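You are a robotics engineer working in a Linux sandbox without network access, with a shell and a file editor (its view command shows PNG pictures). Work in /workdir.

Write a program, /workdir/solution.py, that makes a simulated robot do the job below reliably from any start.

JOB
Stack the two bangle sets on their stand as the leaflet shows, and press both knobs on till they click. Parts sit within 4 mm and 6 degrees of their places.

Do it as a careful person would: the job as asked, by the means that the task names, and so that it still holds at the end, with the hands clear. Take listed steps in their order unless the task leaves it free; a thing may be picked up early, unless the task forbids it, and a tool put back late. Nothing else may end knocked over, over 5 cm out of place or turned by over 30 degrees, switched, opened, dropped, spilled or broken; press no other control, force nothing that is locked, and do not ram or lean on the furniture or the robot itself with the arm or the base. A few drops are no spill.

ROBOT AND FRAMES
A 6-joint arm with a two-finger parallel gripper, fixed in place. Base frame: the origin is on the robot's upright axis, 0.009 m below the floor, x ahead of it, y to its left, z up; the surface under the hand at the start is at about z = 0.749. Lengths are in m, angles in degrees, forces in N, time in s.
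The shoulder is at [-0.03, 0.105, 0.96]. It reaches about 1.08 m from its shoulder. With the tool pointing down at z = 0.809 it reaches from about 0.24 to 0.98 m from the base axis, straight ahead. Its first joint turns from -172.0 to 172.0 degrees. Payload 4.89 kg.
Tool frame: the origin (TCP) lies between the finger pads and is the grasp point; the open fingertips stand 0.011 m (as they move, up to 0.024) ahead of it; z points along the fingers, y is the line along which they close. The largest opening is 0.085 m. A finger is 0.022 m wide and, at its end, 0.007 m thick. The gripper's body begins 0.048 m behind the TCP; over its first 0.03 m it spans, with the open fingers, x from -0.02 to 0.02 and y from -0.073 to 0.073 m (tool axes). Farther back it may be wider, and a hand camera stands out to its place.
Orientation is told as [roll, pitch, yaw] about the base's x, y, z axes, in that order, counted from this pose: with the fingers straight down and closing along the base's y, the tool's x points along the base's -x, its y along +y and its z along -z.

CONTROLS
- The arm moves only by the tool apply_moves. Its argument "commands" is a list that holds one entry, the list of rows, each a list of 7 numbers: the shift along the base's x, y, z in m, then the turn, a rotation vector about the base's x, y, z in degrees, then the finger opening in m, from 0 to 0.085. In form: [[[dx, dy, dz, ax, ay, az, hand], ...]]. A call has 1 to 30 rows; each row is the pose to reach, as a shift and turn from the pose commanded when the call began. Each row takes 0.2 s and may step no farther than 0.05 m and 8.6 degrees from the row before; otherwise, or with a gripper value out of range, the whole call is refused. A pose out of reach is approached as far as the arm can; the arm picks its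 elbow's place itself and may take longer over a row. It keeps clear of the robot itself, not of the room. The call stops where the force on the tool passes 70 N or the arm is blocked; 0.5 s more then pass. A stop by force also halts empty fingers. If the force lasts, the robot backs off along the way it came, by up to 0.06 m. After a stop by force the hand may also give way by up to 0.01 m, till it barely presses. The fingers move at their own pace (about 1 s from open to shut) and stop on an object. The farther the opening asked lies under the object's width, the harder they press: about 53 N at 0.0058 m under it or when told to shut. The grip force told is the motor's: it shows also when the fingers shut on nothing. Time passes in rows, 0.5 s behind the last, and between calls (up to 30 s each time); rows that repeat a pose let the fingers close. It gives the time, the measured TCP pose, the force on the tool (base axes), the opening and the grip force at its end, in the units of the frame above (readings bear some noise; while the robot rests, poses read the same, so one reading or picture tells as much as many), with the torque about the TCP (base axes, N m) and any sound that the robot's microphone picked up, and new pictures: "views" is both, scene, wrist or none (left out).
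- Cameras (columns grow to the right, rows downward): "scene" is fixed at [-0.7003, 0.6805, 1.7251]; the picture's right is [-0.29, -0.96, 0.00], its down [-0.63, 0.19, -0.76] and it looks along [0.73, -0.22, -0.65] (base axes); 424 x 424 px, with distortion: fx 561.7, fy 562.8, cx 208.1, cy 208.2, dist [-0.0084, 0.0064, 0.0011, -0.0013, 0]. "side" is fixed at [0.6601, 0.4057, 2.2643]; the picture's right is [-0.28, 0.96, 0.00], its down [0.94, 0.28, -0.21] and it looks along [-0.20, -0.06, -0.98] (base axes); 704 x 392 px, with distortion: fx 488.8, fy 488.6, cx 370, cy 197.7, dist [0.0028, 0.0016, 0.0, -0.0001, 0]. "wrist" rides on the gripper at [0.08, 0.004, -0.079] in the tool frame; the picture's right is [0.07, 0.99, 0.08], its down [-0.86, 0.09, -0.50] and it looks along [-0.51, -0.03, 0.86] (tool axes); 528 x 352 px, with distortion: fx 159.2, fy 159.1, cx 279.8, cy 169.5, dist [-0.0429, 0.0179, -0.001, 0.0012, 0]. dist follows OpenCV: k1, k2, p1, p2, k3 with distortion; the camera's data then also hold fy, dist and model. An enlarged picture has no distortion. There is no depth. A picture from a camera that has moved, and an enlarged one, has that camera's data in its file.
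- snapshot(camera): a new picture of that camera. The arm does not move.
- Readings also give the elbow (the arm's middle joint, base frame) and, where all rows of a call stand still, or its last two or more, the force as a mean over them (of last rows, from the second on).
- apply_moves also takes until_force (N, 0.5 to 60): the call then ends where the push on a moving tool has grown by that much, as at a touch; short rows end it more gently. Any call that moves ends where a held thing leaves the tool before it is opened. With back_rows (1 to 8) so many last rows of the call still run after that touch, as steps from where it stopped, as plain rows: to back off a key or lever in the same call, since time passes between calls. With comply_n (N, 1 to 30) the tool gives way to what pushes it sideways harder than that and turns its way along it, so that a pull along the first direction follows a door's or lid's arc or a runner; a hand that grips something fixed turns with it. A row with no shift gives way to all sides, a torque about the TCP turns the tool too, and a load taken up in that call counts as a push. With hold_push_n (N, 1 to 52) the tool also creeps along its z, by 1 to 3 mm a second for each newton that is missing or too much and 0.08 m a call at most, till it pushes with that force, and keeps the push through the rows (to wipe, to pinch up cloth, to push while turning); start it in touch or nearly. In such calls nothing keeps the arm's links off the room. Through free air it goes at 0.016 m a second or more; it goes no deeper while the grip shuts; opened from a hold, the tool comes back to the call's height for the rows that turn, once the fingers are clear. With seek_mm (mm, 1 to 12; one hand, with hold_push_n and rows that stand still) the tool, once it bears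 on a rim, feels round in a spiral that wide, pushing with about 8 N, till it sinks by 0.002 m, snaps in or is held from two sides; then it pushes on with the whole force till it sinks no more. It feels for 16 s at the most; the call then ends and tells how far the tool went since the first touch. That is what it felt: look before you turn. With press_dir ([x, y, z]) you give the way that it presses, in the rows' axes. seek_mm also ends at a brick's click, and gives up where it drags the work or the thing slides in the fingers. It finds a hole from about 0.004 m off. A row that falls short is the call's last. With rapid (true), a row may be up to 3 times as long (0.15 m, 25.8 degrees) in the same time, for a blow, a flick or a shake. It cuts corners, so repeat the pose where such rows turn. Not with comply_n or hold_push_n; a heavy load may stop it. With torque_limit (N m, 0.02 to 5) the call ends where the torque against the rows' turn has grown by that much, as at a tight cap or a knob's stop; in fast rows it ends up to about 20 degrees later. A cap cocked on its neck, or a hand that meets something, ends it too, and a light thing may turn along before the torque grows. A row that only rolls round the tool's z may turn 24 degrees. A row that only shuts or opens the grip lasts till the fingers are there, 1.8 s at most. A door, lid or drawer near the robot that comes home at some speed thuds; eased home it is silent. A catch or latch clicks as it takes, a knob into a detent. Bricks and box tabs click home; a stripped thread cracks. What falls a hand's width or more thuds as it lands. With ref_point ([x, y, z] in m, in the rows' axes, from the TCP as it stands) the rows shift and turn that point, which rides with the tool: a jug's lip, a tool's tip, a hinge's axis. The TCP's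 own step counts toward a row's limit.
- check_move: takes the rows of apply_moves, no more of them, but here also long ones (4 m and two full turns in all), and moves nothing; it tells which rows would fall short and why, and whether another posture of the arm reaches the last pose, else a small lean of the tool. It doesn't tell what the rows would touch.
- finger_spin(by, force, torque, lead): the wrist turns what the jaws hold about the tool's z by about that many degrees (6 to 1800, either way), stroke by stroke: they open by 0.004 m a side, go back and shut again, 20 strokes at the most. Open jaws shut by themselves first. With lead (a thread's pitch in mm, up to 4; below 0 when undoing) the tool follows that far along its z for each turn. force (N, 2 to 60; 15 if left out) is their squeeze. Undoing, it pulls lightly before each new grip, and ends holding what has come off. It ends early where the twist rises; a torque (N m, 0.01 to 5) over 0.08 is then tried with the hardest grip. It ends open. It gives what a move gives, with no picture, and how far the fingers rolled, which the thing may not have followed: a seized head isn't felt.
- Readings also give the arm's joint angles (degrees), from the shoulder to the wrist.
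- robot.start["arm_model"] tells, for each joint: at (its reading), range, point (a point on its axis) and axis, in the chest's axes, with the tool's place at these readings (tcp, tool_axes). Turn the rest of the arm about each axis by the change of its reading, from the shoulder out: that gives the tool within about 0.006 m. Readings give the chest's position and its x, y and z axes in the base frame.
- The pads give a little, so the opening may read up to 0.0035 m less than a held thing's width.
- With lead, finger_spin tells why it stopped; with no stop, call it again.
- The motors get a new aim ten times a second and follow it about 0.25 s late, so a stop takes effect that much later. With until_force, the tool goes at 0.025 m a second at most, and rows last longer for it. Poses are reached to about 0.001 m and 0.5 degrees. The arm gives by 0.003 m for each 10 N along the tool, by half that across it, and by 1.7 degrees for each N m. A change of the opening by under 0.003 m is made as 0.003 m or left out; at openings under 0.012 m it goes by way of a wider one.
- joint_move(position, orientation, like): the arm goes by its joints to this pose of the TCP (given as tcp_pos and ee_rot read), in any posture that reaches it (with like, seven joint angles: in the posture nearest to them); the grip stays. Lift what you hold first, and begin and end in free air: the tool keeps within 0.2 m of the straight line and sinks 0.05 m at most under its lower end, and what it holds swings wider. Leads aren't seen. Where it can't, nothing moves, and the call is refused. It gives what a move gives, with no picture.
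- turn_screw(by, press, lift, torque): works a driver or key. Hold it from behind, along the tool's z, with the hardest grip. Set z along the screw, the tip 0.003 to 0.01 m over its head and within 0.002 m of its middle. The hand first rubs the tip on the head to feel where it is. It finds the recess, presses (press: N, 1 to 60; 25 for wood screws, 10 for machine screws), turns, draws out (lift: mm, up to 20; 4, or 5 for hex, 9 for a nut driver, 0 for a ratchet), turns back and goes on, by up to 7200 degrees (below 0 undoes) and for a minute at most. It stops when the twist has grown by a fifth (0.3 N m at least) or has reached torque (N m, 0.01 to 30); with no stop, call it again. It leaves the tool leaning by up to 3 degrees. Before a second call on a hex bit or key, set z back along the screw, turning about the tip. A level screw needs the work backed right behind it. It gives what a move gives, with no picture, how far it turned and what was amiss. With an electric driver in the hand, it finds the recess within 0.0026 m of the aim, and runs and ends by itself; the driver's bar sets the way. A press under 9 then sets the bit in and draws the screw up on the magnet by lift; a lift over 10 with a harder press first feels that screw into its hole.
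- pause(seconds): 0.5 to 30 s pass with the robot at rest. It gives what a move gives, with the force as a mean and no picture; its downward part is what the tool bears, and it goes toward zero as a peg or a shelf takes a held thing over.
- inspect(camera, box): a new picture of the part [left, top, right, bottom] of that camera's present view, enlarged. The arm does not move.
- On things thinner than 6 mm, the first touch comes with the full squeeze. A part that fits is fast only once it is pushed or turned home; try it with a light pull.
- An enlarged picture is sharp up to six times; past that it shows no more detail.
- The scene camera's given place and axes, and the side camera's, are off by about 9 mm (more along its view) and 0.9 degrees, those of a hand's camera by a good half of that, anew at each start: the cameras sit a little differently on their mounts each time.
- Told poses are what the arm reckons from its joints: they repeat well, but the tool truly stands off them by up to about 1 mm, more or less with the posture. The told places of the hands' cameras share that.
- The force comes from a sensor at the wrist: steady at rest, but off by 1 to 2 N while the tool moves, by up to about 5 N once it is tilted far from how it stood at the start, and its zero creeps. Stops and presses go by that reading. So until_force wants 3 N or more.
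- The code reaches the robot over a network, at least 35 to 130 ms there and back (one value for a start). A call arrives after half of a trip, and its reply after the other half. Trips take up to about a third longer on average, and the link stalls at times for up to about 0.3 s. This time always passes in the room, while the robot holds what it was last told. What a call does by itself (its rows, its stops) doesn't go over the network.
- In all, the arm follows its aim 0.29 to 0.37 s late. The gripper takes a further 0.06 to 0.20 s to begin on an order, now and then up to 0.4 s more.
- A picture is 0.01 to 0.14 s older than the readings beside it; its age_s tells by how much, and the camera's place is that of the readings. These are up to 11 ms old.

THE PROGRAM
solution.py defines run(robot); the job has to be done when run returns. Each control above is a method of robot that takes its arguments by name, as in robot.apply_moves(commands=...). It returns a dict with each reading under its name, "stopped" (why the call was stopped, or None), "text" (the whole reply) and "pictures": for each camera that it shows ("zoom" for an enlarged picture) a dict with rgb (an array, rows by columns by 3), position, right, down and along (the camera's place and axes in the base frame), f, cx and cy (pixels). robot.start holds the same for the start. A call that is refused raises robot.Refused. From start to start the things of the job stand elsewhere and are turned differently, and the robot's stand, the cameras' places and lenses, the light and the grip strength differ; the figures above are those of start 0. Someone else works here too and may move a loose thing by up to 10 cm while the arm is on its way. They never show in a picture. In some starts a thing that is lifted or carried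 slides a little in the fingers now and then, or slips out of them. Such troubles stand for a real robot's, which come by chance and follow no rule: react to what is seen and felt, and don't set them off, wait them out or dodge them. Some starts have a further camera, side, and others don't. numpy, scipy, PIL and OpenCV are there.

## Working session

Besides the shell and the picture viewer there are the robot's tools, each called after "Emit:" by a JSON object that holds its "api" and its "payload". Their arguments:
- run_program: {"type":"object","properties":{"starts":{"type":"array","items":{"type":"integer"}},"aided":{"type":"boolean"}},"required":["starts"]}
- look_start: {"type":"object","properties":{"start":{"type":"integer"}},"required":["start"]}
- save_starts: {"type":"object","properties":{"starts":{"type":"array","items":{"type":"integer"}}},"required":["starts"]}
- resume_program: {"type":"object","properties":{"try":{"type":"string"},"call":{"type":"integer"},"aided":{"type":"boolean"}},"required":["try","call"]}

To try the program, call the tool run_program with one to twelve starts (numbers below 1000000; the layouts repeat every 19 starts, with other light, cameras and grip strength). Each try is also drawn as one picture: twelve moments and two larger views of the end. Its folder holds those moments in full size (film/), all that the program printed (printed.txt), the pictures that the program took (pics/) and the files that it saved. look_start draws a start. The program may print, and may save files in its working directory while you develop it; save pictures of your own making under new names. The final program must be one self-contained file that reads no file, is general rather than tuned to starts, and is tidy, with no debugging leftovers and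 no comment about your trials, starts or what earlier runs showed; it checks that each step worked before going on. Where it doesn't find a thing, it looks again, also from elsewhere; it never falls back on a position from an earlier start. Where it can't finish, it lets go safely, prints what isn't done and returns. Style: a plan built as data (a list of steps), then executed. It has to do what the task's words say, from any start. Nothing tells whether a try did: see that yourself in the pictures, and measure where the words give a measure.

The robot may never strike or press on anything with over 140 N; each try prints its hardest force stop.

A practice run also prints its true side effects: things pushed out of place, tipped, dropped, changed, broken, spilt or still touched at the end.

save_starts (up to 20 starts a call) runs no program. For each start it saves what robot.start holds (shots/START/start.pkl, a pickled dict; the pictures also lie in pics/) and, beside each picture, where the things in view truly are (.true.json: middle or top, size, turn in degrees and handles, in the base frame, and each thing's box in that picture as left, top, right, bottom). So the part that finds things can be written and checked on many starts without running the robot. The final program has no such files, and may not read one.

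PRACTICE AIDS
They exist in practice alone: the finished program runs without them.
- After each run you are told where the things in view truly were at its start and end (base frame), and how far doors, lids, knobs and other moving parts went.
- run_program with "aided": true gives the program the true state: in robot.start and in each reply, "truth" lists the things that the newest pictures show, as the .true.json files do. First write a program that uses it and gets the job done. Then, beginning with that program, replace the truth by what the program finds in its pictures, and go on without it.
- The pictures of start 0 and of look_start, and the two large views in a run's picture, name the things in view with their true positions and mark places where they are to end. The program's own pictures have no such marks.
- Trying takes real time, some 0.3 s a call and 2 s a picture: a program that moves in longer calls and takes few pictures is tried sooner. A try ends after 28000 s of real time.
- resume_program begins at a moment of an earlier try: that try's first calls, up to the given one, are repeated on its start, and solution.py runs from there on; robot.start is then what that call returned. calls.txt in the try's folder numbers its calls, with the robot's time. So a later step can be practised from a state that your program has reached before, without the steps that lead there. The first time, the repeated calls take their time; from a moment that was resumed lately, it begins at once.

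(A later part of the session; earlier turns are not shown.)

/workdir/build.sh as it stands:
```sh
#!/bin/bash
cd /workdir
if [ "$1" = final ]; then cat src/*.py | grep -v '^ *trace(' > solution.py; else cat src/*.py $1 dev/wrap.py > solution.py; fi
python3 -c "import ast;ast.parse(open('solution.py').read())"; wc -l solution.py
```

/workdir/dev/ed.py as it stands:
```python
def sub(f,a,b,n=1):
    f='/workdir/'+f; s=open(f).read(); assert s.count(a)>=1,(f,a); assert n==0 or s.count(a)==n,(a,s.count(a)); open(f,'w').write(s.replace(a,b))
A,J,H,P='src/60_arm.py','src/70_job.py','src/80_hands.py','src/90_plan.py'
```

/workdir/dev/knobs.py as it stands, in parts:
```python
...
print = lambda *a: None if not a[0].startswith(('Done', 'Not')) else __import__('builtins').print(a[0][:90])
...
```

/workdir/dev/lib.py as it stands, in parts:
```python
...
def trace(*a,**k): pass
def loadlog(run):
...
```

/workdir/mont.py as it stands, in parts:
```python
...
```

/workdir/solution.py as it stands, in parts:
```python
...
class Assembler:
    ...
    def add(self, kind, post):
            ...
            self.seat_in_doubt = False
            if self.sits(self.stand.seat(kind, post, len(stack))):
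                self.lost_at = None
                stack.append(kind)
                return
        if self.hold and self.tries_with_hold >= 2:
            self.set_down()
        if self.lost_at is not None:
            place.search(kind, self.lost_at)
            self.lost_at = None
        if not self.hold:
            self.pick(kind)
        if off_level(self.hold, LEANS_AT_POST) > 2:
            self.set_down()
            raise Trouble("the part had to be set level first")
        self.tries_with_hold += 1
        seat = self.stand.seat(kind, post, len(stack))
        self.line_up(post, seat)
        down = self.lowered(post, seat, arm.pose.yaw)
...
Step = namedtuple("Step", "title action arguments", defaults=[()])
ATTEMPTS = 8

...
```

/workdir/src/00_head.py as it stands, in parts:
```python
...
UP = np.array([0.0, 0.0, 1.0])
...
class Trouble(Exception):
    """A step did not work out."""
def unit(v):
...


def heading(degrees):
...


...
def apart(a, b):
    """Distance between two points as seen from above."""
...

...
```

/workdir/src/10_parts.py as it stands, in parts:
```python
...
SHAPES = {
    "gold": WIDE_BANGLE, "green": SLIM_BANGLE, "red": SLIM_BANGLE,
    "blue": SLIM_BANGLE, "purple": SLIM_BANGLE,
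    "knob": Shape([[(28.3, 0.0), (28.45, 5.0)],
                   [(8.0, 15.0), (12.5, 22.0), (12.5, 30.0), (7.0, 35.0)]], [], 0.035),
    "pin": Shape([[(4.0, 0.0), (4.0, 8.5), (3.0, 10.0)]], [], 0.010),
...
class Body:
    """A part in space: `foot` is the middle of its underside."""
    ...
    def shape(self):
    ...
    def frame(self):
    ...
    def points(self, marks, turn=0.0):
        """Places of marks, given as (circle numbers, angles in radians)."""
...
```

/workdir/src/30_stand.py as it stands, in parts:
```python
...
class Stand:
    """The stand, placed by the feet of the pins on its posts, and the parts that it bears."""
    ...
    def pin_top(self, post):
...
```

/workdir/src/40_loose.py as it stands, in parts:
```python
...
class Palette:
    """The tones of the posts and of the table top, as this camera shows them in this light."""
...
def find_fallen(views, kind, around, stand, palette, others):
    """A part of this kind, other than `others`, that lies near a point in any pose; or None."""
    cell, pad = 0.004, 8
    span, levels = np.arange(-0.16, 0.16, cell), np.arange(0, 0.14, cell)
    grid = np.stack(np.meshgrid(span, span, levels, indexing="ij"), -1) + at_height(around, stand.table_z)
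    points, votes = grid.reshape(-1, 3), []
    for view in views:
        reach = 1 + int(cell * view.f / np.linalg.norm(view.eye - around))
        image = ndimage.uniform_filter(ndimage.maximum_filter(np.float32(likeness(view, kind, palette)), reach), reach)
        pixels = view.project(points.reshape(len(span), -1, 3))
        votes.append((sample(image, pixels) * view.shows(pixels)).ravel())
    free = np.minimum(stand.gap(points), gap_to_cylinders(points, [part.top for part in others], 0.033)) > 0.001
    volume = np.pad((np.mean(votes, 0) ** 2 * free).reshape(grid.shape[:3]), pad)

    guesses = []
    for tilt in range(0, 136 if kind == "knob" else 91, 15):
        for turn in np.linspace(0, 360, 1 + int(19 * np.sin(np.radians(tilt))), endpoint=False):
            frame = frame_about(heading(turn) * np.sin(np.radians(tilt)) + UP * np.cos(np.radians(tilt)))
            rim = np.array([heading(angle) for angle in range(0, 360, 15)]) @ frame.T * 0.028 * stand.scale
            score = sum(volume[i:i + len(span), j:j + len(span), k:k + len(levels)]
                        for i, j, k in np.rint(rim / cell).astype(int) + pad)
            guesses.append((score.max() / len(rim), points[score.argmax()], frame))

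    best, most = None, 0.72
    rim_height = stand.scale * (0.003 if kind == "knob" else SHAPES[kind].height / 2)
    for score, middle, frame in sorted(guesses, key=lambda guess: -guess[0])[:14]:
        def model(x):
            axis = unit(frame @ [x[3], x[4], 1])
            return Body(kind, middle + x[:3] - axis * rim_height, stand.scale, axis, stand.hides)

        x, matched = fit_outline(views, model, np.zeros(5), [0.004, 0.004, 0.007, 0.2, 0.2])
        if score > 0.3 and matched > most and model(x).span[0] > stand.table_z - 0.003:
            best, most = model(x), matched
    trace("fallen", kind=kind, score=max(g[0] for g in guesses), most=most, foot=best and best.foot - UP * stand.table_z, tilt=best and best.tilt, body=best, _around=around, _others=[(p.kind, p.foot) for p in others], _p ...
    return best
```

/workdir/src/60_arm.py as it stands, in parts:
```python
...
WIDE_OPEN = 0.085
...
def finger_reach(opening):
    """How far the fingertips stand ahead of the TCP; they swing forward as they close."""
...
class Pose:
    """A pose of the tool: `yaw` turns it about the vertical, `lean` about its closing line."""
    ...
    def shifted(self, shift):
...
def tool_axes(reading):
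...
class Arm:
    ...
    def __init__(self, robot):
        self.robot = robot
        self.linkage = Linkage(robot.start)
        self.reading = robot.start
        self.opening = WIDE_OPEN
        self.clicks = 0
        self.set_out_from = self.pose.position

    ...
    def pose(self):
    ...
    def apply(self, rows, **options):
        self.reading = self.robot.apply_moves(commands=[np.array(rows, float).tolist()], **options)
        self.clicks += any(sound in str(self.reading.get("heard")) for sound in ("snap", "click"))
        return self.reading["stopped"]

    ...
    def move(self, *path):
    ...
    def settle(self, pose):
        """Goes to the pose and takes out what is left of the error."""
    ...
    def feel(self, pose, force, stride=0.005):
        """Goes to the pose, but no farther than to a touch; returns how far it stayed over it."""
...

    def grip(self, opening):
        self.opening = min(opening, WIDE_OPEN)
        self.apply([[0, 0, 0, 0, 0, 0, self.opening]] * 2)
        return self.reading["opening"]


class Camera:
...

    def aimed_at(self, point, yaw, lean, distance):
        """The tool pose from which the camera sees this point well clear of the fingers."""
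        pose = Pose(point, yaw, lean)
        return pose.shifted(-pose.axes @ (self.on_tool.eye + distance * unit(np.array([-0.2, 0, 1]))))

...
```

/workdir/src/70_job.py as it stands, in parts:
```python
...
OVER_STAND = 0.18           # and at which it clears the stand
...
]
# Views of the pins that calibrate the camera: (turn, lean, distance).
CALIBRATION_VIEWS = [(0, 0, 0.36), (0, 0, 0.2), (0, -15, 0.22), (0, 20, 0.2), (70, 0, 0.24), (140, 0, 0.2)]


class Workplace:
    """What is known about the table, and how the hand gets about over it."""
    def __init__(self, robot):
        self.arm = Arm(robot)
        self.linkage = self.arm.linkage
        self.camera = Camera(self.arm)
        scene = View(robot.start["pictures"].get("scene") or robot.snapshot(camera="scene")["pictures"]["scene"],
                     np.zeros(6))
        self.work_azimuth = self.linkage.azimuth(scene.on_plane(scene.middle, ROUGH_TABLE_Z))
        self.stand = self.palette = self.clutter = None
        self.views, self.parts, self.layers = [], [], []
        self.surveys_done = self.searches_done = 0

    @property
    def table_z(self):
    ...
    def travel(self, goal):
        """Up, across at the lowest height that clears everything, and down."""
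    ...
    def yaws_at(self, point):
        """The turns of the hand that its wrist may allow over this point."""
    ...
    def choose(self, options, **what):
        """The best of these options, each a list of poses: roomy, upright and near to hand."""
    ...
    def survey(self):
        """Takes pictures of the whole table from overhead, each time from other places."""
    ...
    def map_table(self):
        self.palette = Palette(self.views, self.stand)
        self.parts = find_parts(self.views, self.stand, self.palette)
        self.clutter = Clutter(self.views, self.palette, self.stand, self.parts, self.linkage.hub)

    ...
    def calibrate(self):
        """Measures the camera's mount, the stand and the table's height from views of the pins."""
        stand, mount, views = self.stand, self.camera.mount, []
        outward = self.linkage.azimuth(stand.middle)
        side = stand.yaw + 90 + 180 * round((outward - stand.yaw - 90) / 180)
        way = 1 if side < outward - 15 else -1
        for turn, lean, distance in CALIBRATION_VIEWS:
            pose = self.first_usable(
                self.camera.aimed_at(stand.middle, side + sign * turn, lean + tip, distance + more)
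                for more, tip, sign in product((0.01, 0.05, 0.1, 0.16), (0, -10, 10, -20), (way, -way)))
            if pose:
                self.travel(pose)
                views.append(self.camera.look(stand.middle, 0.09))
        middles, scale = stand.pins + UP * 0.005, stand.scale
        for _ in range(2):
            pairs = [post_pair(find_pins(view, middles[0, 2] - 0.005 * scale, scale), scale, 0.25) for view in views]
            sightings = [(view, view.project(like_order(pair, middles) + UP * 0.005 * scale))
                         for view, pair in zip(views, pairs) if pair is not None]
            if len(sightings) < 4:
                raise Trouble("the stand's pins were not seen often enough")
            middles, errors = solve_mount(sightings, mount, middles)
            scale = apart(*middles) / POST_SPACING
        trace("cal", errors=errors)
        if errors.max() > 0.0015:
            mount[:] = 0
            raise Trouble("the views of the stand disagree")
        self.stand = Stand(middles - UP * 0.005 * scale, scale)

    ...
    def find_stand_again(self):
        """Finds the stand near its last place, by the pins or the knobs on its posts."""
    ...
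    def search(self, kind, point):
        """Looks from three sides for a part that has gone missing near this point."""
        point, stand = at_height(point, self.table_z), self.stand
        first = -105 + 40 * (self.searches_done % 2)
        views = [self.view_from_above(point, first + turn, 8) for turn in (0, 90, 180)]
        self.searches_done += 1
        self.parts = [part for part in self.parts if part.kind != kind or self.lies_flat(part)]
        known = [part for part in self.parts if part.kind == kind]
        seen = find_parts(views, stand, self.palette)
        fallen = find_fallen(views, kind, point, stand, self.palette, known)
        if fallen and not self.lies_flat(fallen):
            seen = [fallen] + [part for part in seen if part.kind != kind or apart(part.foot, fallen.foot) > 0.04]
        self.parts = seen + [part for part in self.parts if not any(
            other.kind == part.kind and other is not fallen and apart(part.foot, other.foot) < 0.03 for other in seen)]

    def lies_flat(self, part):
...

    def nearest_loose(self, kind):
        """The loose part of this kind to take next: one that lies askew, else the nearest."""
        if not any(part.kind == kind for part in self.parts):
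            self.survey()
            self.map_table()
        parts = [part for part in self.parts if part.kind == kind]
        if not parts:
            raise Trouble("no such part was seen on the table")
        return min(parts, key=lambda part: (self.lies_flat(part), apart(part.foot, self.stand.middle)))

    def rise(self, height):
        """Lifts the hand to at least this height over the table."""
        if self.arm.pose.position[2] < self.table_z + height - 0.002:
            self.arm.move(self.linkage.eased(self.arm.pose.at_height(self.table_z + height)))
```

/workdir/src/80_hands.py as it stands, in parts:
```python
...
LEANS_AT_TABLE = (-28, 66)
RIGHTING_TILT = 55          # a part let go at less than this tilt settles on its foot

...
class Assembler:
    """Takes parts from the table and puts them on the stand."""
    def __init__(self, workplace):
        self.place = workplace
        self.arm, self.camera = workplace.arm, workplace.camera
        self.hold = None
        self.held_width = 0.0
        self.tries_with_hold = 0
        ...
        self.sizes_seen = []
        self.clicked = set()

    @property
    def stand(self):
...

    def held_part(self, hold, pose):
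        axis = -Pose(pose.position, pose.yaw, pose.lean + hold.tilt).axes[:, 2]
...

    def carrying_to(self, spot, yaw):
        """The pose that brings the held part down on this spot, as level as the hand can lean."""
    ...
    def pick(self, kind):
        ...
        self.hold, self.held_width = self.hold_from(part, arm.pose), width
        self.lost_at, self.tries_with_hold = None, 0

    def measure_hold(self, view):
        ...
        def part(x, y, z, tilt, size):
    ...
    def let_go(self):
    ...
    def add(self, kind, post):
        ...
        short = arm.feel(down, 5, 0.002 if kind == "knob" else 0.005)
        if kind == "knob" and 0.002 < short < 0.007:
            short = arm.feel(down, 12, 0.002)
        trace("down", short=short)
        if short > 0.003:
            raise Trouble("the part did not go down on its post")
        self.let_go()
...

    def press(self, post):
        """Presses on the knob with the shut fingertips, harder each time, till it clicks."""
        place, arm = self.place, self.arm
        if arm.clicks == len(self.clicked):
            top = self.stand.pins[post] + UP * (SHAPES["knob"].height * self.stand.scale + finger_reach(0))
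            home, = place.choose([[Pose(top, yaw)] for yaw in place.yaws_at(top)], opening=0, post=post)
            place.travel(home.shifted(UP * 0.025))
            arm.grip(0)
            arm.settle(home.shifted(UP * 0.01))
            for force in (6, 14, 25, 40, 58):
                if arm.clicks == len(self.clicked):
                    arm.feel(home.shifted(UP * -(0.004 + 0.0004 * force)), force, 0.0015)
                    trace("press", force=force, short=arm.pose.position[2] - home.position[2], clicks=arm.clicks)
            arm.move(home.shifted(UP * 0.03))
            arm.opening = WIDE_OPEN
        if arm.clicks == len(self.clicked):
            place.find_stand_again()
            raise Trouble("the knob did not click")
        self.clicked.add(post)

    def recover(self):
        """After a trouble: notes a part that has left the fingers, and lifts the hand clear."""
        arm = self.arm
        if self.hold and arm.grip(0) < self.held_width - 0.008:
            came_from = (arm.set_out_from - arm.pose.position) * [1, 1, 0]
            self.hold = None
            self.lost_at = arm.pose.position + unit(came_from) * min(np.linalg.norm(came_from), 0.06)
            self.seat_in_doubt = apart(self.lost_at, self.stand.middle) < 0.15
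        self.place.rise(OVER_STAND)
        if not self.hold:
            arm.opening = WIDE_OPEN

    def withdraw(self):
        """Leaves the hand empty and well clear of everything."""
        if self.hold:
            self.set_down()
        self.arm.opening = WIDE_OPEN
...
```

View /tmp/m.png

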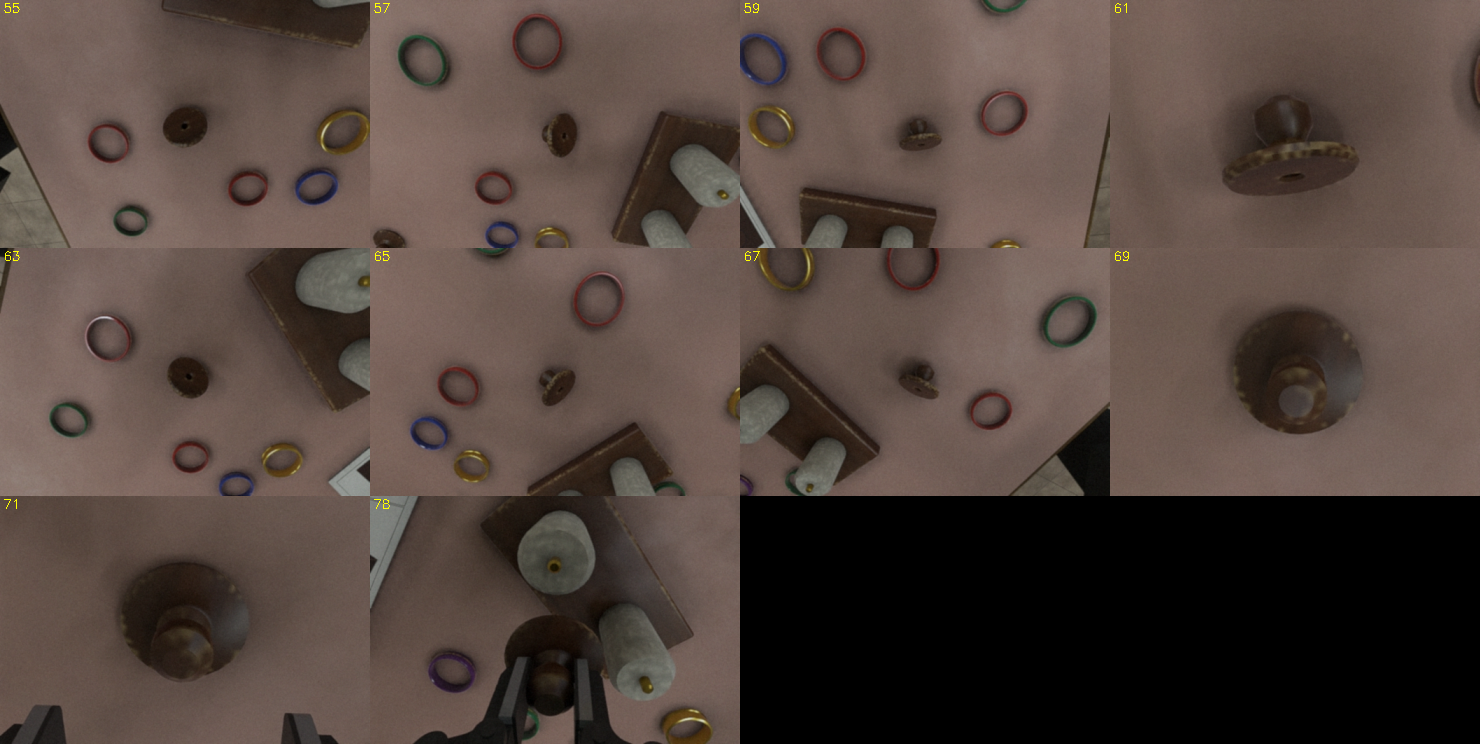

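```bash
cd /workdir/dev; cat > t24.py <<'E'
from lib import *
import os
for run in sys.argv[1:]:
  for d in sorted(glob.glob(f'/workdir/runs/{run}*')):
    L,mount,st=loadlog(os.path.basename(d)); last=None; pose=None; pins=st.pins.copy()
    for o in L:
        r=o.get('reply',{})
        if 'tcp_pos' in r: pose=(np.array(r['tcp_pos']),tool_axes(r))
        if 'view' in o: last=(r.get('truth'),pose,o['n'])
        if o.get('tag')=='pin' and len(o['d']):
            k=np.argmin([apart(p,pose[0]+pose[1][:,0]*0.052) for p in pins]); pins[k]+=o['d'][0]
        if o.get('tag') in('hold','slid'): body=o['_body']; T=last; m=o['matched']
        if o.get('tag')=='down' and body[0]=='knob':
            kn=min((t for t in T[0] if 'knob' in t['name']),key=lambda t:np.linalg.norm(t['centre']-body[1]),default=None); s=[t for t in T[0] if t['name']=='bangle stand']
            if not kn or not s: print('no truth'); continue
            s=s[0]; tp=min((np.array(s['centre'])+g*heading(s['yaw'])*s['size'][0]/4 for g in(-1,1)),key=lambda p:apart(p,pins[k]))
            A=T[1][1]; e1=((body[1]+body[3]*0.0175*body[2]-kn['centre'])@A)[:2]*1e3; e2=(((pins[k]-tp)*[1,1,0])@A)[:2]*1e3
            print(d[-11:],T[2],'short %.1f'%(o['short']*1e3),'knob',e1.round(1),'pin',e2.round(1),'rel',(e1-e2).round(1),'m %.2f'%m,'yawerr %.2f'%((st.yaw-s['yaw']+90)%180-90))
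E
python3 t24.py 010 011 013 018
```

```text
Traceback (most recent call last):
  File "/workdir/dev/t24.py", line 5, in <module>
    L,mount,st=loadlog(os.path.basename(d)); last=None; pose=None; pins=st.pins.copy()
                                                                        ^^^^^^^
AttributeError: 'NoneType' object has no attribute 'pins'
```

```bash
cd /workdir/dev; sed -i 's/    L,mount,st=loadlog(os.path.basename(d)); last=None/    L,mount,st=loadlog(os.path.basename(d))\n    if st is None: continue\n    last=None/' t24.py; python3 t24.py 009 010 011 013 018
```

```text
010_start17 236 short 0.0 knob [-0.6 -0.3] pin [-0.3 -0.1] rel [-0.3 -0.2] m 0.95 yawerr -0.22
010_start17 263 short 0.3 knob [ 0.2 -0.8] pin [ 0.3 -0.1] rel [-0.2 -0.8] m 0.98 yawerr -0.22
/010_start6 245 short 0.1 knob [ 0.2 -0.6] pin [ 0.  -0.6] rel [0.1 0. ] m 0.95 yawerr -0.12
/010_start6 271 short 0.1 knob [0.6 0. ] pin [ 0.1 -0.2] rel [0.4 0.2] m 0.97 yawerr -0.12
/010_start9 289 short 0.4 knob [-0.7 -0.7] pin [-0.9 -1. ] rel [0.1 0.3] m 0.90 yawerr -0.14
/010_start9 316 short 0.3 knob [-0.3 -1.2] pin [-2.  -3.4] rel [1.7 2.3] m 0.94 yawerr -0.14
011_start13 241 short 0.5 knob [-0.5  0.6] pin [-1.1  0.6] rel [0.7 0. ] m 0.89 yawerr 0.10
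011_start13 281 short 0.4 knob [0.7 1.8] pin [0.1 0.8] rel [0.6 1.1] m 1.00 yawerr 0.10
011_start14 232 short 0.5 knob [-0.6  0.5] pin [-0.2  0.7] rel [-0.4 -0.1] m 0.94 yawerr 0.26
011_start14 258 short 0.2 knob [0.2 0.6] pin [-0.3  0.6] rel [0.4 0. ] m 0.99 yawerr 0.26
011_start15 234 short 0.3 knob [ 0.2 -1.5] pin [-0.1 -0.3] rel [ 0.3 -1.2] m 0.99 yawerr 0.20
011_start15 260 short 0.5 knob [ 0.3 -1.3] pin [-0.7 -0.7] rel [ 1.  -0.5] m 0.97 yawerr 0.20
011_start16 237 short 0.1 knob [-0.4  0.8] pin [ 0.3 -0.3] rel [-0.7  1.1] m 0.96 yawerr 0.52
011_start16 265 short 0.6 knob [-0.5  0.8] pin [-0.5  0.1] rel [0.  0.7] m 0.92 yawerr 0.52
011_start18 244 short 1.0 knob [0.1 0.8] pin [0.7 0.1] rel [-0.6  0.8] m 0.93 yawerr -0.20
011_start18 270 short 0.4 knob [-0.2  0.3] pin [ 0.3 -0.4] rel [-0.5  0.7] m 0.95 yawerr -0.20
011_start28 254 short 0.5 knob [-0.7 -0.4] pin [-0.4 -0. ] rel [-0.3 -0.4] m 1.00 yawerr -0.27
011_start28 280 short 0.3 knob [-1.  -0.7] pin [-0.6 -0.1] rel [-0.4 -0.5] m 0.95 yawerr -0.27
013_start20 68 short 0.2 knob [-1.   0.9] pin [0.2 0.4] rel [-1.2  0.5] m 0.97 yawerr 0.52
013_start20 97 short 0.7 knob [-0.9  0.4] pin [-0.5 -0.7] rel [-0.4  1.2] m 1.00 yawerr 0.52
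013_start23 72 short -0.2 knob [-1.2 -0.7] pin [-0.3 -0.3] rel [-0.9 -0.4] m 0.99 yawerr -0.79
013_start23 119 short 0.3 knob [-1.9 -1.4] pin [-0.6 -0.9] rel [-1.4 -0.5] m 0.99 yawerr -0.79
013_start27 68 short 0.6 knob [0.3 0.3] pin [-0.5  0.2] rel [0.8 0.1] m 0.98 yawerr 0.27
018_start20 88 short 0.3 knob [-0.3  0.9] pin [-0.   0.4] rel [-0.3  0.4] m 0.97 yawerr 0.49
018_start20 154 short 0.7 knob [0.1 0.5] pin [-0.2  0.2] rel [0.3 0.3] m 0.97 yawerr 0.49
018_start23 78 short 5.6 knob [-1.5 -2. ] pin [-0.5 -0.3] rel [-1.  -1.7] m 0.88 yawerr -1.56
018_start23 88 short 5.1 knob [-1.3 -2.2] pin [-0.2 -0.4] rel [-1.1 -1.7] m 0.88 yawerr -1.56
018_start23 134 short 6.1 knob [-1.6 -2.2] pin [-0.4 -0.3] rel [-1.3 -1.9] m 0.93 yawerr -1.56
018_start23 144 short 5.6 knob [-1.6 -2.5] pin [-0.  -0.3] rel [-1.5 -2.3] m 0.93 yawerr -1.56
```

```bash
cd /workdir/dev; cat > t25.py <<'E'
from lib import *
import os
from multiprocessing import Pool
def job(d):
    L,mount,st=loadlog(os.path.basename(d)); V=[]; out=[]; T=[]
    pal=Palette([o['view'] for o in L if 'view' in o][:13],st)
    for o in L:
        if 'view' in o: V.append(o['view']); T.append(o['reply'].get('truth') or []); n=o['n']
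        if o.get('tag')=='fallen':
            S=Stand(o['_pins'],st.scale,tuple(o['_stacks'])); oth=[Body(k,f,st.scale) for k,f in o['_others']]; info={}
            globals()['trace']=lambda tag,**k: info.update(k)
            t=time.time(); b=find_fallen(V[-3:],o['kind'],o['_around'],S,pal,oth); t=time.time()-t
            c=[np.array(x['centre']) for x in sum(T[-3:],[]) if o['kind'] in x['name']]
            c=[p for p in c if np.abs(p-o['_around'])[:2].max()<0.15 and all(apart(p,q.foot)>0.008 for q in oth) and min(apart(p,q) for q in S.pins)>0.005]
            e=min([np.linalg.norm(p-b.foot-b.axis*b.height/2) for p in c],default=9) if b else None
            tag='ok' if b and e<0.012 else 'PHANTOM' if b else 'MISS' if c else 'none'
            out.append((tag,d[-11:],n,o['kind'],round(float(info['score']),2),round(info['most'],2),round(t,1)))
    return out
R=sum(Pool(4).map(job,[d for r in sys.argv[1:] for d in sorted(glob.glob(f'/workdir/runs/{r}*'))]),[])
ok=[r for r in R if r[0]=='ok']; print(len(ok),'ok; min score',sorted(r[4] for r in ok)[:5],'min match',sorted(r[5] for r in ok)[:5],max(r[6] for r in R))
for r in R:
    if r[0]!='ok': print(r)
E
python3 t25.py 012 013 014 018; python3 - <<'E'
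from ed import *
F='src/40_loose.py'
sub(F,'cell, pad = 0.004, 8','cell, pad = 0.004, 12')
sub(F,'''    volume = np.pad((np.mean(votes, 0) ** 2 * free).reshape(grid.shape[:3]), pad)
''','''    volume = (np.mean(votes, 0) ** 2).reshape(grid.shape[:3])
    anywhere, in_free_space = np.pad(volume, pad), np.pad(volume * free.reshape(volume.shape), pad)

    def mean_on_circle(padded, frame, radius):
        circle = np.array([heading(angle) for angle in range(0, 360, 15)]) @ frame.T * radius * stand.scale
        return sum(padded[i:i + len(span), j:j + len(span), k:k + len(levels)]
                   for i, j, k in np.rint(circle / cell).astype(int) + pad) / len(circle)
''')
sub(F,'''            rim = np.array([heading(angle) for angle in range(0, 360, 15)]) @ frame.T * 0.028 * stand.scale
            score = sum(volume[i:i + len(span), j:j + len(span), k:k + len(levels)]
                        for i, j, k in np.rint(rim / cell).astype(int) + pad)
            guesses.append((score.max() / len(rim), points[score.argmax()], frame))
''','''            score = mean_on_circle(in_free_space, frame, 0.028) - 0.7 * mean_on_circle(anywhere, frame, 0.041)
            guesses.append((score.max(), points[score.argmax()], frame))
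''')
sub(F,'None, 0.72','None, 0.78')
sub(F,'score > 0.3 and','score > 0.15 and')
E
echo; python3 t25.py 012 013 014 018
```

```text
multiprocessing.pool.RemoteTraceback: 
"""
Traceback (most recent call last):
  File "/workdir/dev/t25.py", line 17, in job
    out.append((tag,d[-11:],n,o['kind'],round(float(info['score']),2),round(info['most'],2),round(t,1)))
                                                    ~~~~^^^^^^^^^
KeyError: 'score'
"""

The above exception was the direct cause of the following exception:

Traceback (most recent call last):
  File "/workdir/dev/t25.py", line 19, in <module>
    R=sum(Pool(4).map(job,[d for r in sys.argv[1:] for d in sorted(glob.glob(f'/workdir/runs/{r}*'))]),[])
          ~~~~~~~~~~~^^^^^^^^^^^^^^^^^^^^^^^^^^^^^^^^^^^^^^^^^^^^^^^^^^^^^^^^^^^^^^^^^^^^^^^^^^^^^^^^^
KeyError: 'score'
multiprocessing.pool.RemoteTraceback: 
"""
Traceback (most recent call last):
  File "/workdir/dev/t25.py", line 17, in job
    out.append((tag,d[-11:],n,o['kind'],round(float(info['score']),2),round(info['most'],2),round(t,1)))
                                                    ~~~~^^^^^^^^^
KeyError: 'score'
"""

The above exception was the direct cause of the following exception:

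Traceback (most recent call last):
  File "/workdir/dev/t25.py", line 19, in <module>
    R=sum(Pool(4).map(job,[d for r in sys.argv[1:] for d in sorted(glob.glob(f'/workdir/runs/{r}*'))]),[])
          ~~~~~~~~~~~^^^^^^^^^^^^^^^^^^^^^^^^^^^^^^^^^^^^^^^^^^^^^^^^^^^^^^^^^^^^^^^^^^^^^^^^^^^^^^^^^
KeyError: 'score'
```

```bash
cd /workdir/dev; sed -i "s/globals()\['trace'\]=/sys.modules['lib'].trace=/" t25.py; python3 t25.py 012 013 014 018 2>&1 | tail -20
```

```text
43 ok; min score [0.47, 0.7, 0.71, 0.77, 0.77] min match [0.85, 0.9, 0.91, 0.92, 0.92] 13.4
('MISS', '012_start20', 444, 'knob', 0.82, 0.78, 9.0)
('PHANTOM', '012_start23', 324, 'gold', 0.99, 0.9, 8.5)
('PHANTOM', '012_start24', 136, 'green', 0.65, 0.95, 5.7)
('none', '012_start27', 186, 'green', 0.45, 0.78, 6.5)
('PHANTOM', '012_start27', 377, 'gold', 0.96, 0.96, 8.0)
('MISS', '013_start23', 61, 'knob', 0.67, 0.78, 6.8)
('MISS', '013_start27', 59, 'knob', 0.19, 0.78, 6.0)
('none', '018_start23', 123, 'knob', 0.77, 0.78, 4.8)
('MISS', '018_start23', 163, 'knob', 0.79, 0.78, 3.8)
```

```bash
cd /workdir/dev; python3 - <<'E'
from ed import *
sub(J,'''# Views of the pins that calibrate the camera: (turn, lean, distance).
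CALIBRATION_VIEWS = [(0, 0, 0.36), (0, 0, 0.2), (0, -15, 0.22), (0, 20, 0.2), (70, 0, 0.24), (140, 0, 0.2)]
''','''# Views of the pins that calibrate the camera: (turn, lean, distance, slope to the picture's side).
CALIBRATION_VIEWS = [(0, 0, 0.36, 0), (0, 0, 0.24, 0.55), (0, 0, 0.24, -0.55), (0, 0, 0.2, 0),
                     (0, -15, 0.22, 0), (0, 20, 0.2, 0), (70, 0, 0.24, 0.4), (70, 0, 0.24, -0.4),
                     (140, 0, 0.2, 0)]
''')
sub(J,'for turn, lean, distance in CALIBRATION_VIEWS','for turn, lean, distance, aside in CALIBRATION_VIEWS')
sub(J,'lean + tip, distance + more)','lean + tip, distance + more, aside)')
sub(J,'len(sightings) < 4','len(sightings) < 6')
sub(A,'def aimed_at(self, point, yaw, lean, distance):','def aimed_at(self, point, yaw, lean, distance, aside=0.0):')
sub(A,'[-0.2, 0, 1]','[-0.2, aside, 1]')
sub(A,'''    def grip(self''','''    def seek(self, push):
        """Feels round under a light downward push till the held part sinks."""
        stopped = self.apply([[0, 0, 0, 0, 0, 0, self.opening]] * 5,
                             hold_push_n=push, seek_mm=4, press_dir=[0, 0, -1])
        trace("seek", stopped=stopped, text=self.reading["text"].split("elbow")[1][:400])

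    def grip(self''')
sub(H,'''        if kind == "knob" and 0.002 < short < 0.007:
            short = arm.feel(down, 12, 0.002)
''','''        trace("touch", short=short)
        if short > 0.003:
            arm.seek(8)
            short = arm.pose.position[2] - down.position[2]
''')
E
cat > off.py <<'E'


# ==== DEV: offsets ====
_line_up = Assembler.line_up; _n = [0]
def _off(self, post, seat):
    _line_up(self, post, seat)
    if self.tries_with_hold > 1: return
    d = [0.0035, 0.005, 0.0025, 0.004][_n[0] % 4]; a = _n[0] * 1.9; _n[0] += 1
    self.hold = self.hold._replace(x=self.hold.x + d * np.cos(a), y=self.hold.y + d * np.sin(a))
    self.arm.settle(self.carrying_to(self.stand.pin_top(post) + UP * 0.004, self.arm.pose.yaw)); trace('OFF', d=d)
Assembler.line_up = _off
def _rl(self): self.layers = ['gold']
Workplace.read_leaflet = _rl
print = lambda *a: None if not a[0].startswith(('Done', 'Not')) else __import__('builtins').print(a[0][:90])
E
cd ..; ./build.sh dev/off.py
```

```text
1612 solution.py
```

Emit:
{"api": "run_program", "payload": {"starts": [20,23], "aided": true}}

```text
start 20: the program ran to its end; ended at 253 s after 149 calls; force stops 0; side effects: none; picture: runs/019_start20/film.png
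truly, at the start (base frame, m): bangle stand middle [0.49, 0.378, 0.8], turned 25.0 degrees; gold bangle middle [0.298, 0.532, 0.756], turned 61.0 degrees; gold bangle middle [0.473, 0.55, 0.756], turned 163.0 degrees; green bangle middle [0.216, 0.461, 0.754], turned 42.0 degrees; green bangle middle [0.432, 0.184, 0.754], turned 140.0 degrees; red bangle middle [0.356, 0.453, 0.754], turned -21.0 degrees; red bangle middle [0.335, 0.211, 0.754], turned -91.0 degrees; green bangle middle [0.282, 0.784, 0.754], turned 177.0 degrees; green bangle middle [0.222, 0.621, 0.754], turned 38.0 degrees; gold bangle middle [0.721, 0.235, 0.756], turned 114.0 degrees; gold bangle middle [0.6, 0.24, 0.756], turned 108.0 degrees; stand knob middle [0.433, 0.622, 0.765], turned -128.0 degrees; stand knob middle [0.529, 0.018, 0.765], turned 73.0 degrees; blue bangle middle [0.664, 0.403, 0.754], turned 103.0 degrees
truly, at the end (base frame, m): bangle stand middle [0.487, 0.376, 0.8], turned 24.0 degrees; gold bangle middle [0.298, 0.532, 0.756], turned 61.0 degrees; gold bangle middle [0.438, 0.354, 0.778], turned 159.0 degrees; green bangle middle [0.216, 0.461, 0.754], turned 42.0 degrees; green bangle middle [0.432, 0.184, 0.754], turned 140.0 degrees; red bangle middle [0.356, 0.453, 0.754], turned -21.0 degrees; red bangle middle [0.335, 0.211, 0.754], turned -91.0 degrees; green bangle middle [0.282, 0.784, 0.754], turned 177.0 degrees; green bangle middle [0.222, 0.621, 0.754], turned 38.0 degrees; gold bangle middle [0.721, 0.235, 0.756], turned 114.0 degrees; gold bangle middle [0.534, 0.397, 0.778], turned 104.0 degrees; stand knob middle [0.44, 0.354, 0.859], turned -129.0 degrees; stand knob middle [0.535, 0.397, 0.859], turned 75.0 degrees; blue bangle middle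 [0.664, 0.403, 0.754], turned 103.0 degrees; leaflet middle [0.692, 0.607, 0.873], turned -48.0 degrees
Done: gold and both knobs.

start 23: the program ran to its end; ended at 272 s after 135 calls; force stops 0; side effects: none; picture: runs/019_start23/film.png
truly, at the start (base frame, m): bangle stand middle [0.29, 0.556, 0.798], turned 29.0 degrees; gold bangle middle [0.019, 0.573, 0.752], turned 4.0 degrees; gold bangle middle [0.591, 0.152, 0.752], turned -121.0 degrees; green bangle middle [0.091, 0.672, 0.751], turned 149.0 degrees; green bangle middle [0.363, 0.187, 0.751], turned -175.0 degrees; red bangle middle [0.259, 0.284, 0.751], turned -19.0 degrees; red bangle middle [0.461, 0.356, 0.751], turned -127.0 degrees; green bangle middle [-0.08, 0.657, 0.751], turned 114.0 degrees; green bangle middle [0.174, 0.613, 0.751], turned 136.0 degrees; gold bangle middle [0.066, 0.451, 0.752], turned -49.0 degrees; gold bangle middle [0.489, 0.496, 0.752], turned -40.0 degrees; stand knob middle [0.077, 0.843, 0.762], turned -115.0 degrees; stand knob middle [0.689, 0.273, 0.762], turned 155.0 degrees; blue bangle middle [0.535, 0.422, 0.751], turned 122.0 degrees; leaflet middle [0.449, 0.799, 0.887], turned -42.0 degrees
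truly, at the end (base frame, m): bangle stand middle [0.288, 0.555, 0.798], turned 27.0 degrees; gold bangle middle [0.019, 0.573, 0.752], turned 4.0 degrees; gold bangle middle [0.591, 0.152, 0.752], turned -121.0 degrees; green bangle middle [0.091, 0.672, 0.751], turned 149.0 degrees; green bangle middle [0.363, 0.187, 0.751], turned -175.0 degrees; red bangle middle [0.259, 0.284, 0.751], turned -19.0 degrees; red bangle middle [0.461, 0.356, 0.751], turned -127.0 degrees; green bangle middle [-0.08, 0.657, 0.751], turned 114.0 degrees; green bangle middle [0.174, 0.613, 0.751], turned 136.0 degrees; gold bangle middle [0.24, 0.531, 0.776], turned -52.0 degrees; gold bangle middle [0.338, 0.58, 0.776], turned -44.0 degrees; stand knob middle [0.337, 0.579, 0.86], turned -112.0 degrees; stand knob middle [0.24, 0.531, 0.86], turned 160.0 degrees; purple bangle middle [0.183, 0.739, 0.751], turned 115.0 degrees; leaflet middle [0.449, 0.799, 0.887], turned -42.0 degrees
Done: gold and both knobs.
```

```bash
cd /workdir; for r in runs/019_start*; do echo == $r; grep -E "TROUBLE|OFF|seek|touch|down|cal|Error|pin " $r/trace.txt | cut -c1-330 | head -30; done; cd dev; python3 t24.py 019
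```

```text
== runs/019_start20
[44] cal errors=[0.0001 0.0002 0.0001 0.0002 0.0001 0.0001 0.0003 0.0001 0.0001]
[44] stand pins=[[0.4426 0.3556 0.8422] [0.5367 0.3999 0.8422]] scale=0.9457 z=0.7476 mount=[ 0.0012  0.0025  0.013   0.0004 -0.0106 -0.0003] parts=blgogogogogrgrgrgrknknpurere
[55] pin d=[[ 0.0002 -0.0002  0.    ]]
[62] OFF d=0.0035
[63] touch short=0.0004
[63] down short=0.0004
[77] pin d=[[ 0.0019 -0.001   0.    ]]
[84] OFF d=0.005
[85] touch short=0.0537
[86] seek stopped=None text=: [0.2561, 0.109, 1.3209]joints allow a turn about the tool's z of: [110.0, -230.0]the tool went since the first touch: [-0.0005, 0.0007, 0.0]chest position: [0.0002, -0.0003, 0.96]chest axes: [[1.0, 0.0, 0.0001], [0.0, 1.0, 0.0002], [-0.0001, -0.0002, 1.0]]
[86] down short=-0.0026
[98] pin d=[[-0.002  -0.0014  0.    ]]
[105] OFF d=0.0025
[106] touch short=0.0066
[107] seek stopped=stopped in row 5: it sank and bears again, or is held from two sides; the commanded pose is now the measured one text=: [0.1462, 0.0539, 1.3732]joints allow a turn about the tool's z of: [110.0, -230.0]the tool went since the first touch: [-0.0005, 0.0, -0.0058]chest position: [0.0003, -0.0001, 0.96]chest axes
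[107] down short=0.0
[129] pin d=[[-0.0042 -0.0011  0.    ]]
[135] OFF d=0.004
[136] touch short=0.0083
[137] seek stopped=stopped in row 5: it sank and bears again, or is held from two sides; the commanded pose is now the measured one text=: [0.2179, 0.0911, 1.3442]joints allow a turn about the tool's z of: [110.0, -230.0]the tool went since the first touch: [-0.0033, -0.0006, -0.0082]chest position: [0.0003, -0.0001, 0.96]chest 
[137] down short=0.0002
== runs/019_start23
[44] cal errors=[0.0001 0.0004 0.0002 0.0001 0.0002 0.0003 0.0002 0.0001 0.0005]
[44] stand pins=[[0.3374 0.5824 0.8428] [0.2424 0.5304 0.8428]] scale=0.9844 z=0.7444 mount=[ 0.0038 -0.0051  0.003  -0.0057 -0.0042 -0.004 ] parts=blgogogogogrgrgrgrknknpurere
[53] pin d=[[-0.0002 -0.0003  0.    ]]
[60] OFF d=0.0035
[61] touch short=0.0514
[62] seek stopped=None text=: [0.202, 0.194, 1.3101]joints allow a turn about the tool's z of: [90.0, -250.0]the tool went since the first touch: [0.0005, 0.0001, 0.0]chest position: [0.0001, -0.0002, 0.9599]chest axes: [[1.0, 0.0, 0.0001], [0.0, 1.0, 0.0002], [-0.0001, -0.0002, 1.0]]
[62] down short=-0.0028
[76] pin d=[[0.0004 0.0037 0.    ]]
[79] OFF d=0.005
[80] touch short=0.053
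[81] seek stopped=None text=: [0.155, 0.1611, 1.3418]joints allow a turn about the tool's z of: [80.0, -260.0]the tool went since the first touch: [0.0005, -0.0005, 0.0]chest position: [0.0001, -0.0, 0.9599]chest axes: [[1.0, 0.0, 0.0001], [0.0, 1.0, 0.0], [-0.0001, 0.0, 1.0]]
[81] down short=-0.0029
[95] pin d=[[-0.0004 -0.003   0.    ]]
[102] OFF d=0.0025
[103] touch short=0.0077
[104] seek stopped=stopped in row 5: it sank and bears again, or is held from two sides; the commanded pose is now the measured one text=: [0.177, 0.1629, 1.3351]joints allow a turn about the tool's z of: [90.0, -250.0]the tool went since the first touch: [0.0005, -0.0018, -0.0082]chest position: [0.0002, -0.0, 0.9599]chest axes
[104] down short=-0.0012
[116] pin d=[[-0.0028 -0.0035  0.    ]]
[121] OFF d=0.004
[122] touch short=0.0086
[123] seek stopped=stopped in row 5: it sank and bears again, or is held from two sides; the commanded pose is now the measured one text=: [0.1269, 0.1162, 1.3629]joints allow a turn about the tool's z of: [90.0, -250.0]the tool went since the first touch: [-0.0028, -0.001, -0.0084]chest position: [0.0002, -0.0, 0.9599]chest axe
[123] down short=0.0001
019_start20 98 short 0.0 knob [0.1 0.1] pin [ 0.  -0.1] rel [0.1 0.2] m 0.97 yawerr 0.21
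019_start20 129 short 0.2 knob [-0.6  0.1] pin [-0.4  0.1] rel [-0.2  0.1] m 1.00 yawerr 0.21
019_start23 95 short -1.2 knob [-0.8 -0.6] pin [-0.7 -0.3] rel [-0.1 -0.4] m 0.97 yawerr 1.67
019_start23 116 short 0.1 knob [-0.4 -0.1] pin [-0.3  0.4] rel [-0.1 -0.5] m 0.98 yawerr 1.67
```

```bash
cd /workdir; for r in runs/01[0189]_start*; do echo -n "${r:5} "; grep -E "\] press" $r/trace.txt | awk '{printf "%s/%s/%s ", substr($3,7), substr($4,7)*1000, substr($5,8)}'; echo; done; cat runs/0*/trace.txt | grep -o "heard=[a-zA-Z ,]* op" | sort | uniq -c
```

```text
010_start13 
010_start17 6/1.1/0 14/1/0 25/-0.1/1 
010_start6 6/0.3/1 6/0/2 
010_start9 6/2.3/0 14/1.6/1 6/2.5/1 14/2.5/1 25/1.3/2 
011_start13 6/1.4/0 14/1.4/0 25/0.3/1 6/1.6/1 14/0.6/2 
011_start14 6/0.1/1 6/0.8/1 14/-0.5/2 
011_start15 6/1/0 14/0.1/1 6/1.3/1 14/0.2/2 
011_start16 6/0.9/0 14/-0.3/1 6/0.9/1 14/-0.4/2 
011_start18 6/-0.5/1 6/-0.8/2 
011_start28 6/0.9/0 14/0.8/0 25/-0.5/1 6/1/1 14/1/1 25/-0.2/2 
018_start20 6/0.3/0 14/-0.5/1 6/0.6/1 14/-0.7/2 
018_start23 
019_start20 6/1.4/0 14/0.3/1 6/1.4/1 14/0.4/2 
019_start23 6/1.1/1 14/-0.1/2 
     36 heard=None op
     51 heard=snap op
     13 heard=thud op
```

```bash
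cd /workdir/dev; python3 - <<'E'
from ed import *
sub(A,'self.clicks = 0','self.heard_click = False')
sub(A,'self.clicks += any','self.heard_click |= any')
sub(A,'''        stopped = self.apply([[0, 0, 0, 0, 0, 0, self.opening]] * 5,
                             hold_push_n=push, seek_mm=4, press_dir=[0, 0, -1])
        trace("seek", stopped=stopped, text=self.reading["text"].split("elbow")[1][:400])
''','''        self.apply([[0, 0, 0, 0, 0, 0, self.opening]] * 5, hold_push_n=8, seek_mm=4, press_dir=[0, 0, -1])
        return self.pose.position[2] - pose.position[2]
''')
sub(A,'''    def seek(self, push):
        """Feels round under a light downward push till the held part sinks."""''','''    def seek(self, pose):
        """Feels round under a light push till the held part sinks; returns how far it stayed over the pose."""''')
sub(H,'''        trace("touch", short=short)
        if short > 0.003:
            arm.seek(8)
            short = arm.pose.position[2] - down.position[2]
        trace("down", short=short)
        if short > 0.003:
''','''        trace("down", short=short)
        if short > 0.003 and not (self.still_holds() and arm.seek(down) < 0.003):
''')
sub(H,'''        self.clicked = set()
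''','')
sub(H,'''    def held_part(self''','''    def still_holds(self):
        return self.arm.reading["opening"] > self.held_width - 0.007

    def held_part(self''')
sub(H,'''        self.lost_at, self.tries_with_hold = None, 0
''','''        self.lost_at, self.tries_with_hold, arm.heard_click = None, 0, False
''')
s=open('/workdir/'+H).read()
a=s.index('    def press('); b=s.index('    def withdraw(')
s=s[:a]+'''    def press(self, post):
        """Presses on the knob with the shut fingertips, harder each time, till it clicks."""
        place, arm = self.place, self.arm
        if arm.heard_click:
            return
        top = self.stand.pins[post] + UP * (SHAPES["knob"].height * self.stand.scale + finger_reach(0))
        home, = place.choose([[Pose(top, yaw)] for yaw in place.yaws_at(top)], opening=0, post=post)
        place.travel(home.shifted(UP * 0.025))
        arm.grip(0)
        arm.settle(home.shifted(UP * 0.01))
        for force in PRESS_FORCES:
            arm.feel(home.shifted(UP * -(0.004 + 0.0004 * force)), force, 0.0015)
            trace("press", force=force, short=arm.pose.position[2] - home.position[2], clicks=arm.heard_click)
            if arm.heard_click:
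                break
        arm.move(home.shifted(UP * 0.03))
        arm.opening = WIDE_OPEN
        if not arm.heard_click:
            place.find_stand_again()
            raise Trouble("the knob did not click")

    def recover(self):
        """After a trouble: notes a part that has left the fingers, and lifts the hand clear."""
        arm = self.arm
        if self.hold:
            arm.grip(0)
        if self.hold and not self.still_holds():
            came_from = (arm.set_out_from - arm.pose.position) * [1, 1, 0]
            self.lost_at = arm.pose.position + unit(came_from) * min(np.linalg.norm(came_from), 0.06)
            self.seat_in_doubt = apart(self.lost_at, self.stand.middle) < 0.15
            self.let_go()
        self.place.rise(OVER_STAND)
        if not self.hold:
            arm.opening = WIDE_OPEN

'''+s[b:]
s=s.replace('''RIGHTING_TILT''','''PRESS_FORCES = (6, 14, 25, 40, 58)
RIGHTING_TILT''',1)
open('/workdir/'+H,'w').write(s)
sub(J,'''        self.palette = Palette(self.views, self.stand)
''','''        if not any(self.stand.stacks):
            self.palette = Palette(self.views, self.stand)
''')
sub(J,'''        self.searches_done += 1
''','''        self.searches_done += 1
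        self.missed_at[kind] = point
''')
sub(J,'''        self.surveys_done = self.searches_done = 0
''','''        self.surveys_done = self.searches_done = 0
        self.missed_at = {}
''')
s=open('/workdir/'+J).read()
a=s.index('    def nearest_loose('); b=s.index('    def rise(')
s=s[:a]+'''    def loose(self, kind):
        return [part for part in self.parts if part.kind == kind]

    def nearest_loose(self, kind):
        """The loose part of this kind to take next: one that lies askew, else the nearest."""
        if not self.loose(kind):
            self.survey()
            self.map_table()
        middle = self.missed_at.get(kind, self.stand.middle)
        for shift in [0.0] + [heading(turn) * 0.15 for turn in (0, 120, 240)]:
            if not self.loose(kind):
                self.search(kind, middle + shift)
        self.missed_at[kind] = middle
        if not self.loose(kind):
            raise Trouble("no such part was seen on the table")
        return min(self.loose(kind), key=lambda part: (self.lies_flat(part), apart(part.foot, self.stand.middle)))

'''+s[b:]
s=s.replace('''        known = [part for part in self.parts if part.kind == kind]
''','').replace('self.palette, known)','self.palette, self.loose(kind))')
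open('/workdir/'+J,'w').write(s)
E
grep -n "def search" -A16 ../src/70_job.py
```

```text
207:    def search(self, kind, point):
208-        """Looks from three sides for a part that has gone missing near this point."""
209-        point, stand = at_height(point, self.table_z), self.stand
210-        first = -105 + 40 * (self.searches_done % 2)
211-        views = [self.view_from_above(point, first + turn, 8) for turn in (0, 90, 180)]
212-        self.searches_done += 1
213-        self.missed_at[kind] = point
214-        self.parts = [part for part in self.parts if part.kind != kind or self.lies_flat(part)]
215-        seen = find_parts(views, stand, self.palette)
216-        fallen = find_fallen(views, kind, point, stand, self.palette, self.loose(kind))
217-        if fallen and not self.lies_flat(fallen):
218-            seen = [fallen] + [part for part in seen if part.kind != kind or apart(part.foot, fallen.foot) > 0.04]
219-        self.parts = seen + [part for part in self.parts if not any(
220-            other.kind == part.kind and other is not fallen and apart(part.foot, other.foot) < 0.03 for other in seen)]
221-
222-    def lies_flat(self, part):
223-        return part.tilt < 5 and part.foot[2] < self.table_z + 0.004
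```

```bash
cd /workdir/dev; python3 - <<'E'
from ed import *
sub(J,'''        self.missed_at[kind] = point
''','')
sub(J,'''        self.missed_at[kind] = middle
''','')
sub(H,'''            place.search(kind, self.lost_at)
            self.lost_at = None
''','''            place.search(kind, self.lost_at)
            place.missed_at[kind], self.lost_at = self.lost_at, None
''')
sub(P,'ATTEMPTS = 8','ATTEMPTS = 10')
E
cd ..; ./build.sh final; python3 -m pyflakes solution.py 2>&1 | head; awk 'length>115' solution.py; grep -n "trace" solution.py
```

```text
1560 solution.py
python3.13: No module named pyflakes
        image = ndimage.uniform_filter(ndimage.maximum_filter(np.float32(likeness(view, kind, palette)), reach), reach)
        poses = [self.camera.aimed_at(point, outward + side + turn, lean - slant, distance) for distance, turn, lean
            pairs = [post_pair(find_pins(view, middles[0, 2] - 0.005 * scale, scale), scale, 0.25) for view in views]
            other.kind == part.kind and other is not fallen and apart(part.foot, other.foot) < 0.03 for other in seen)]
```

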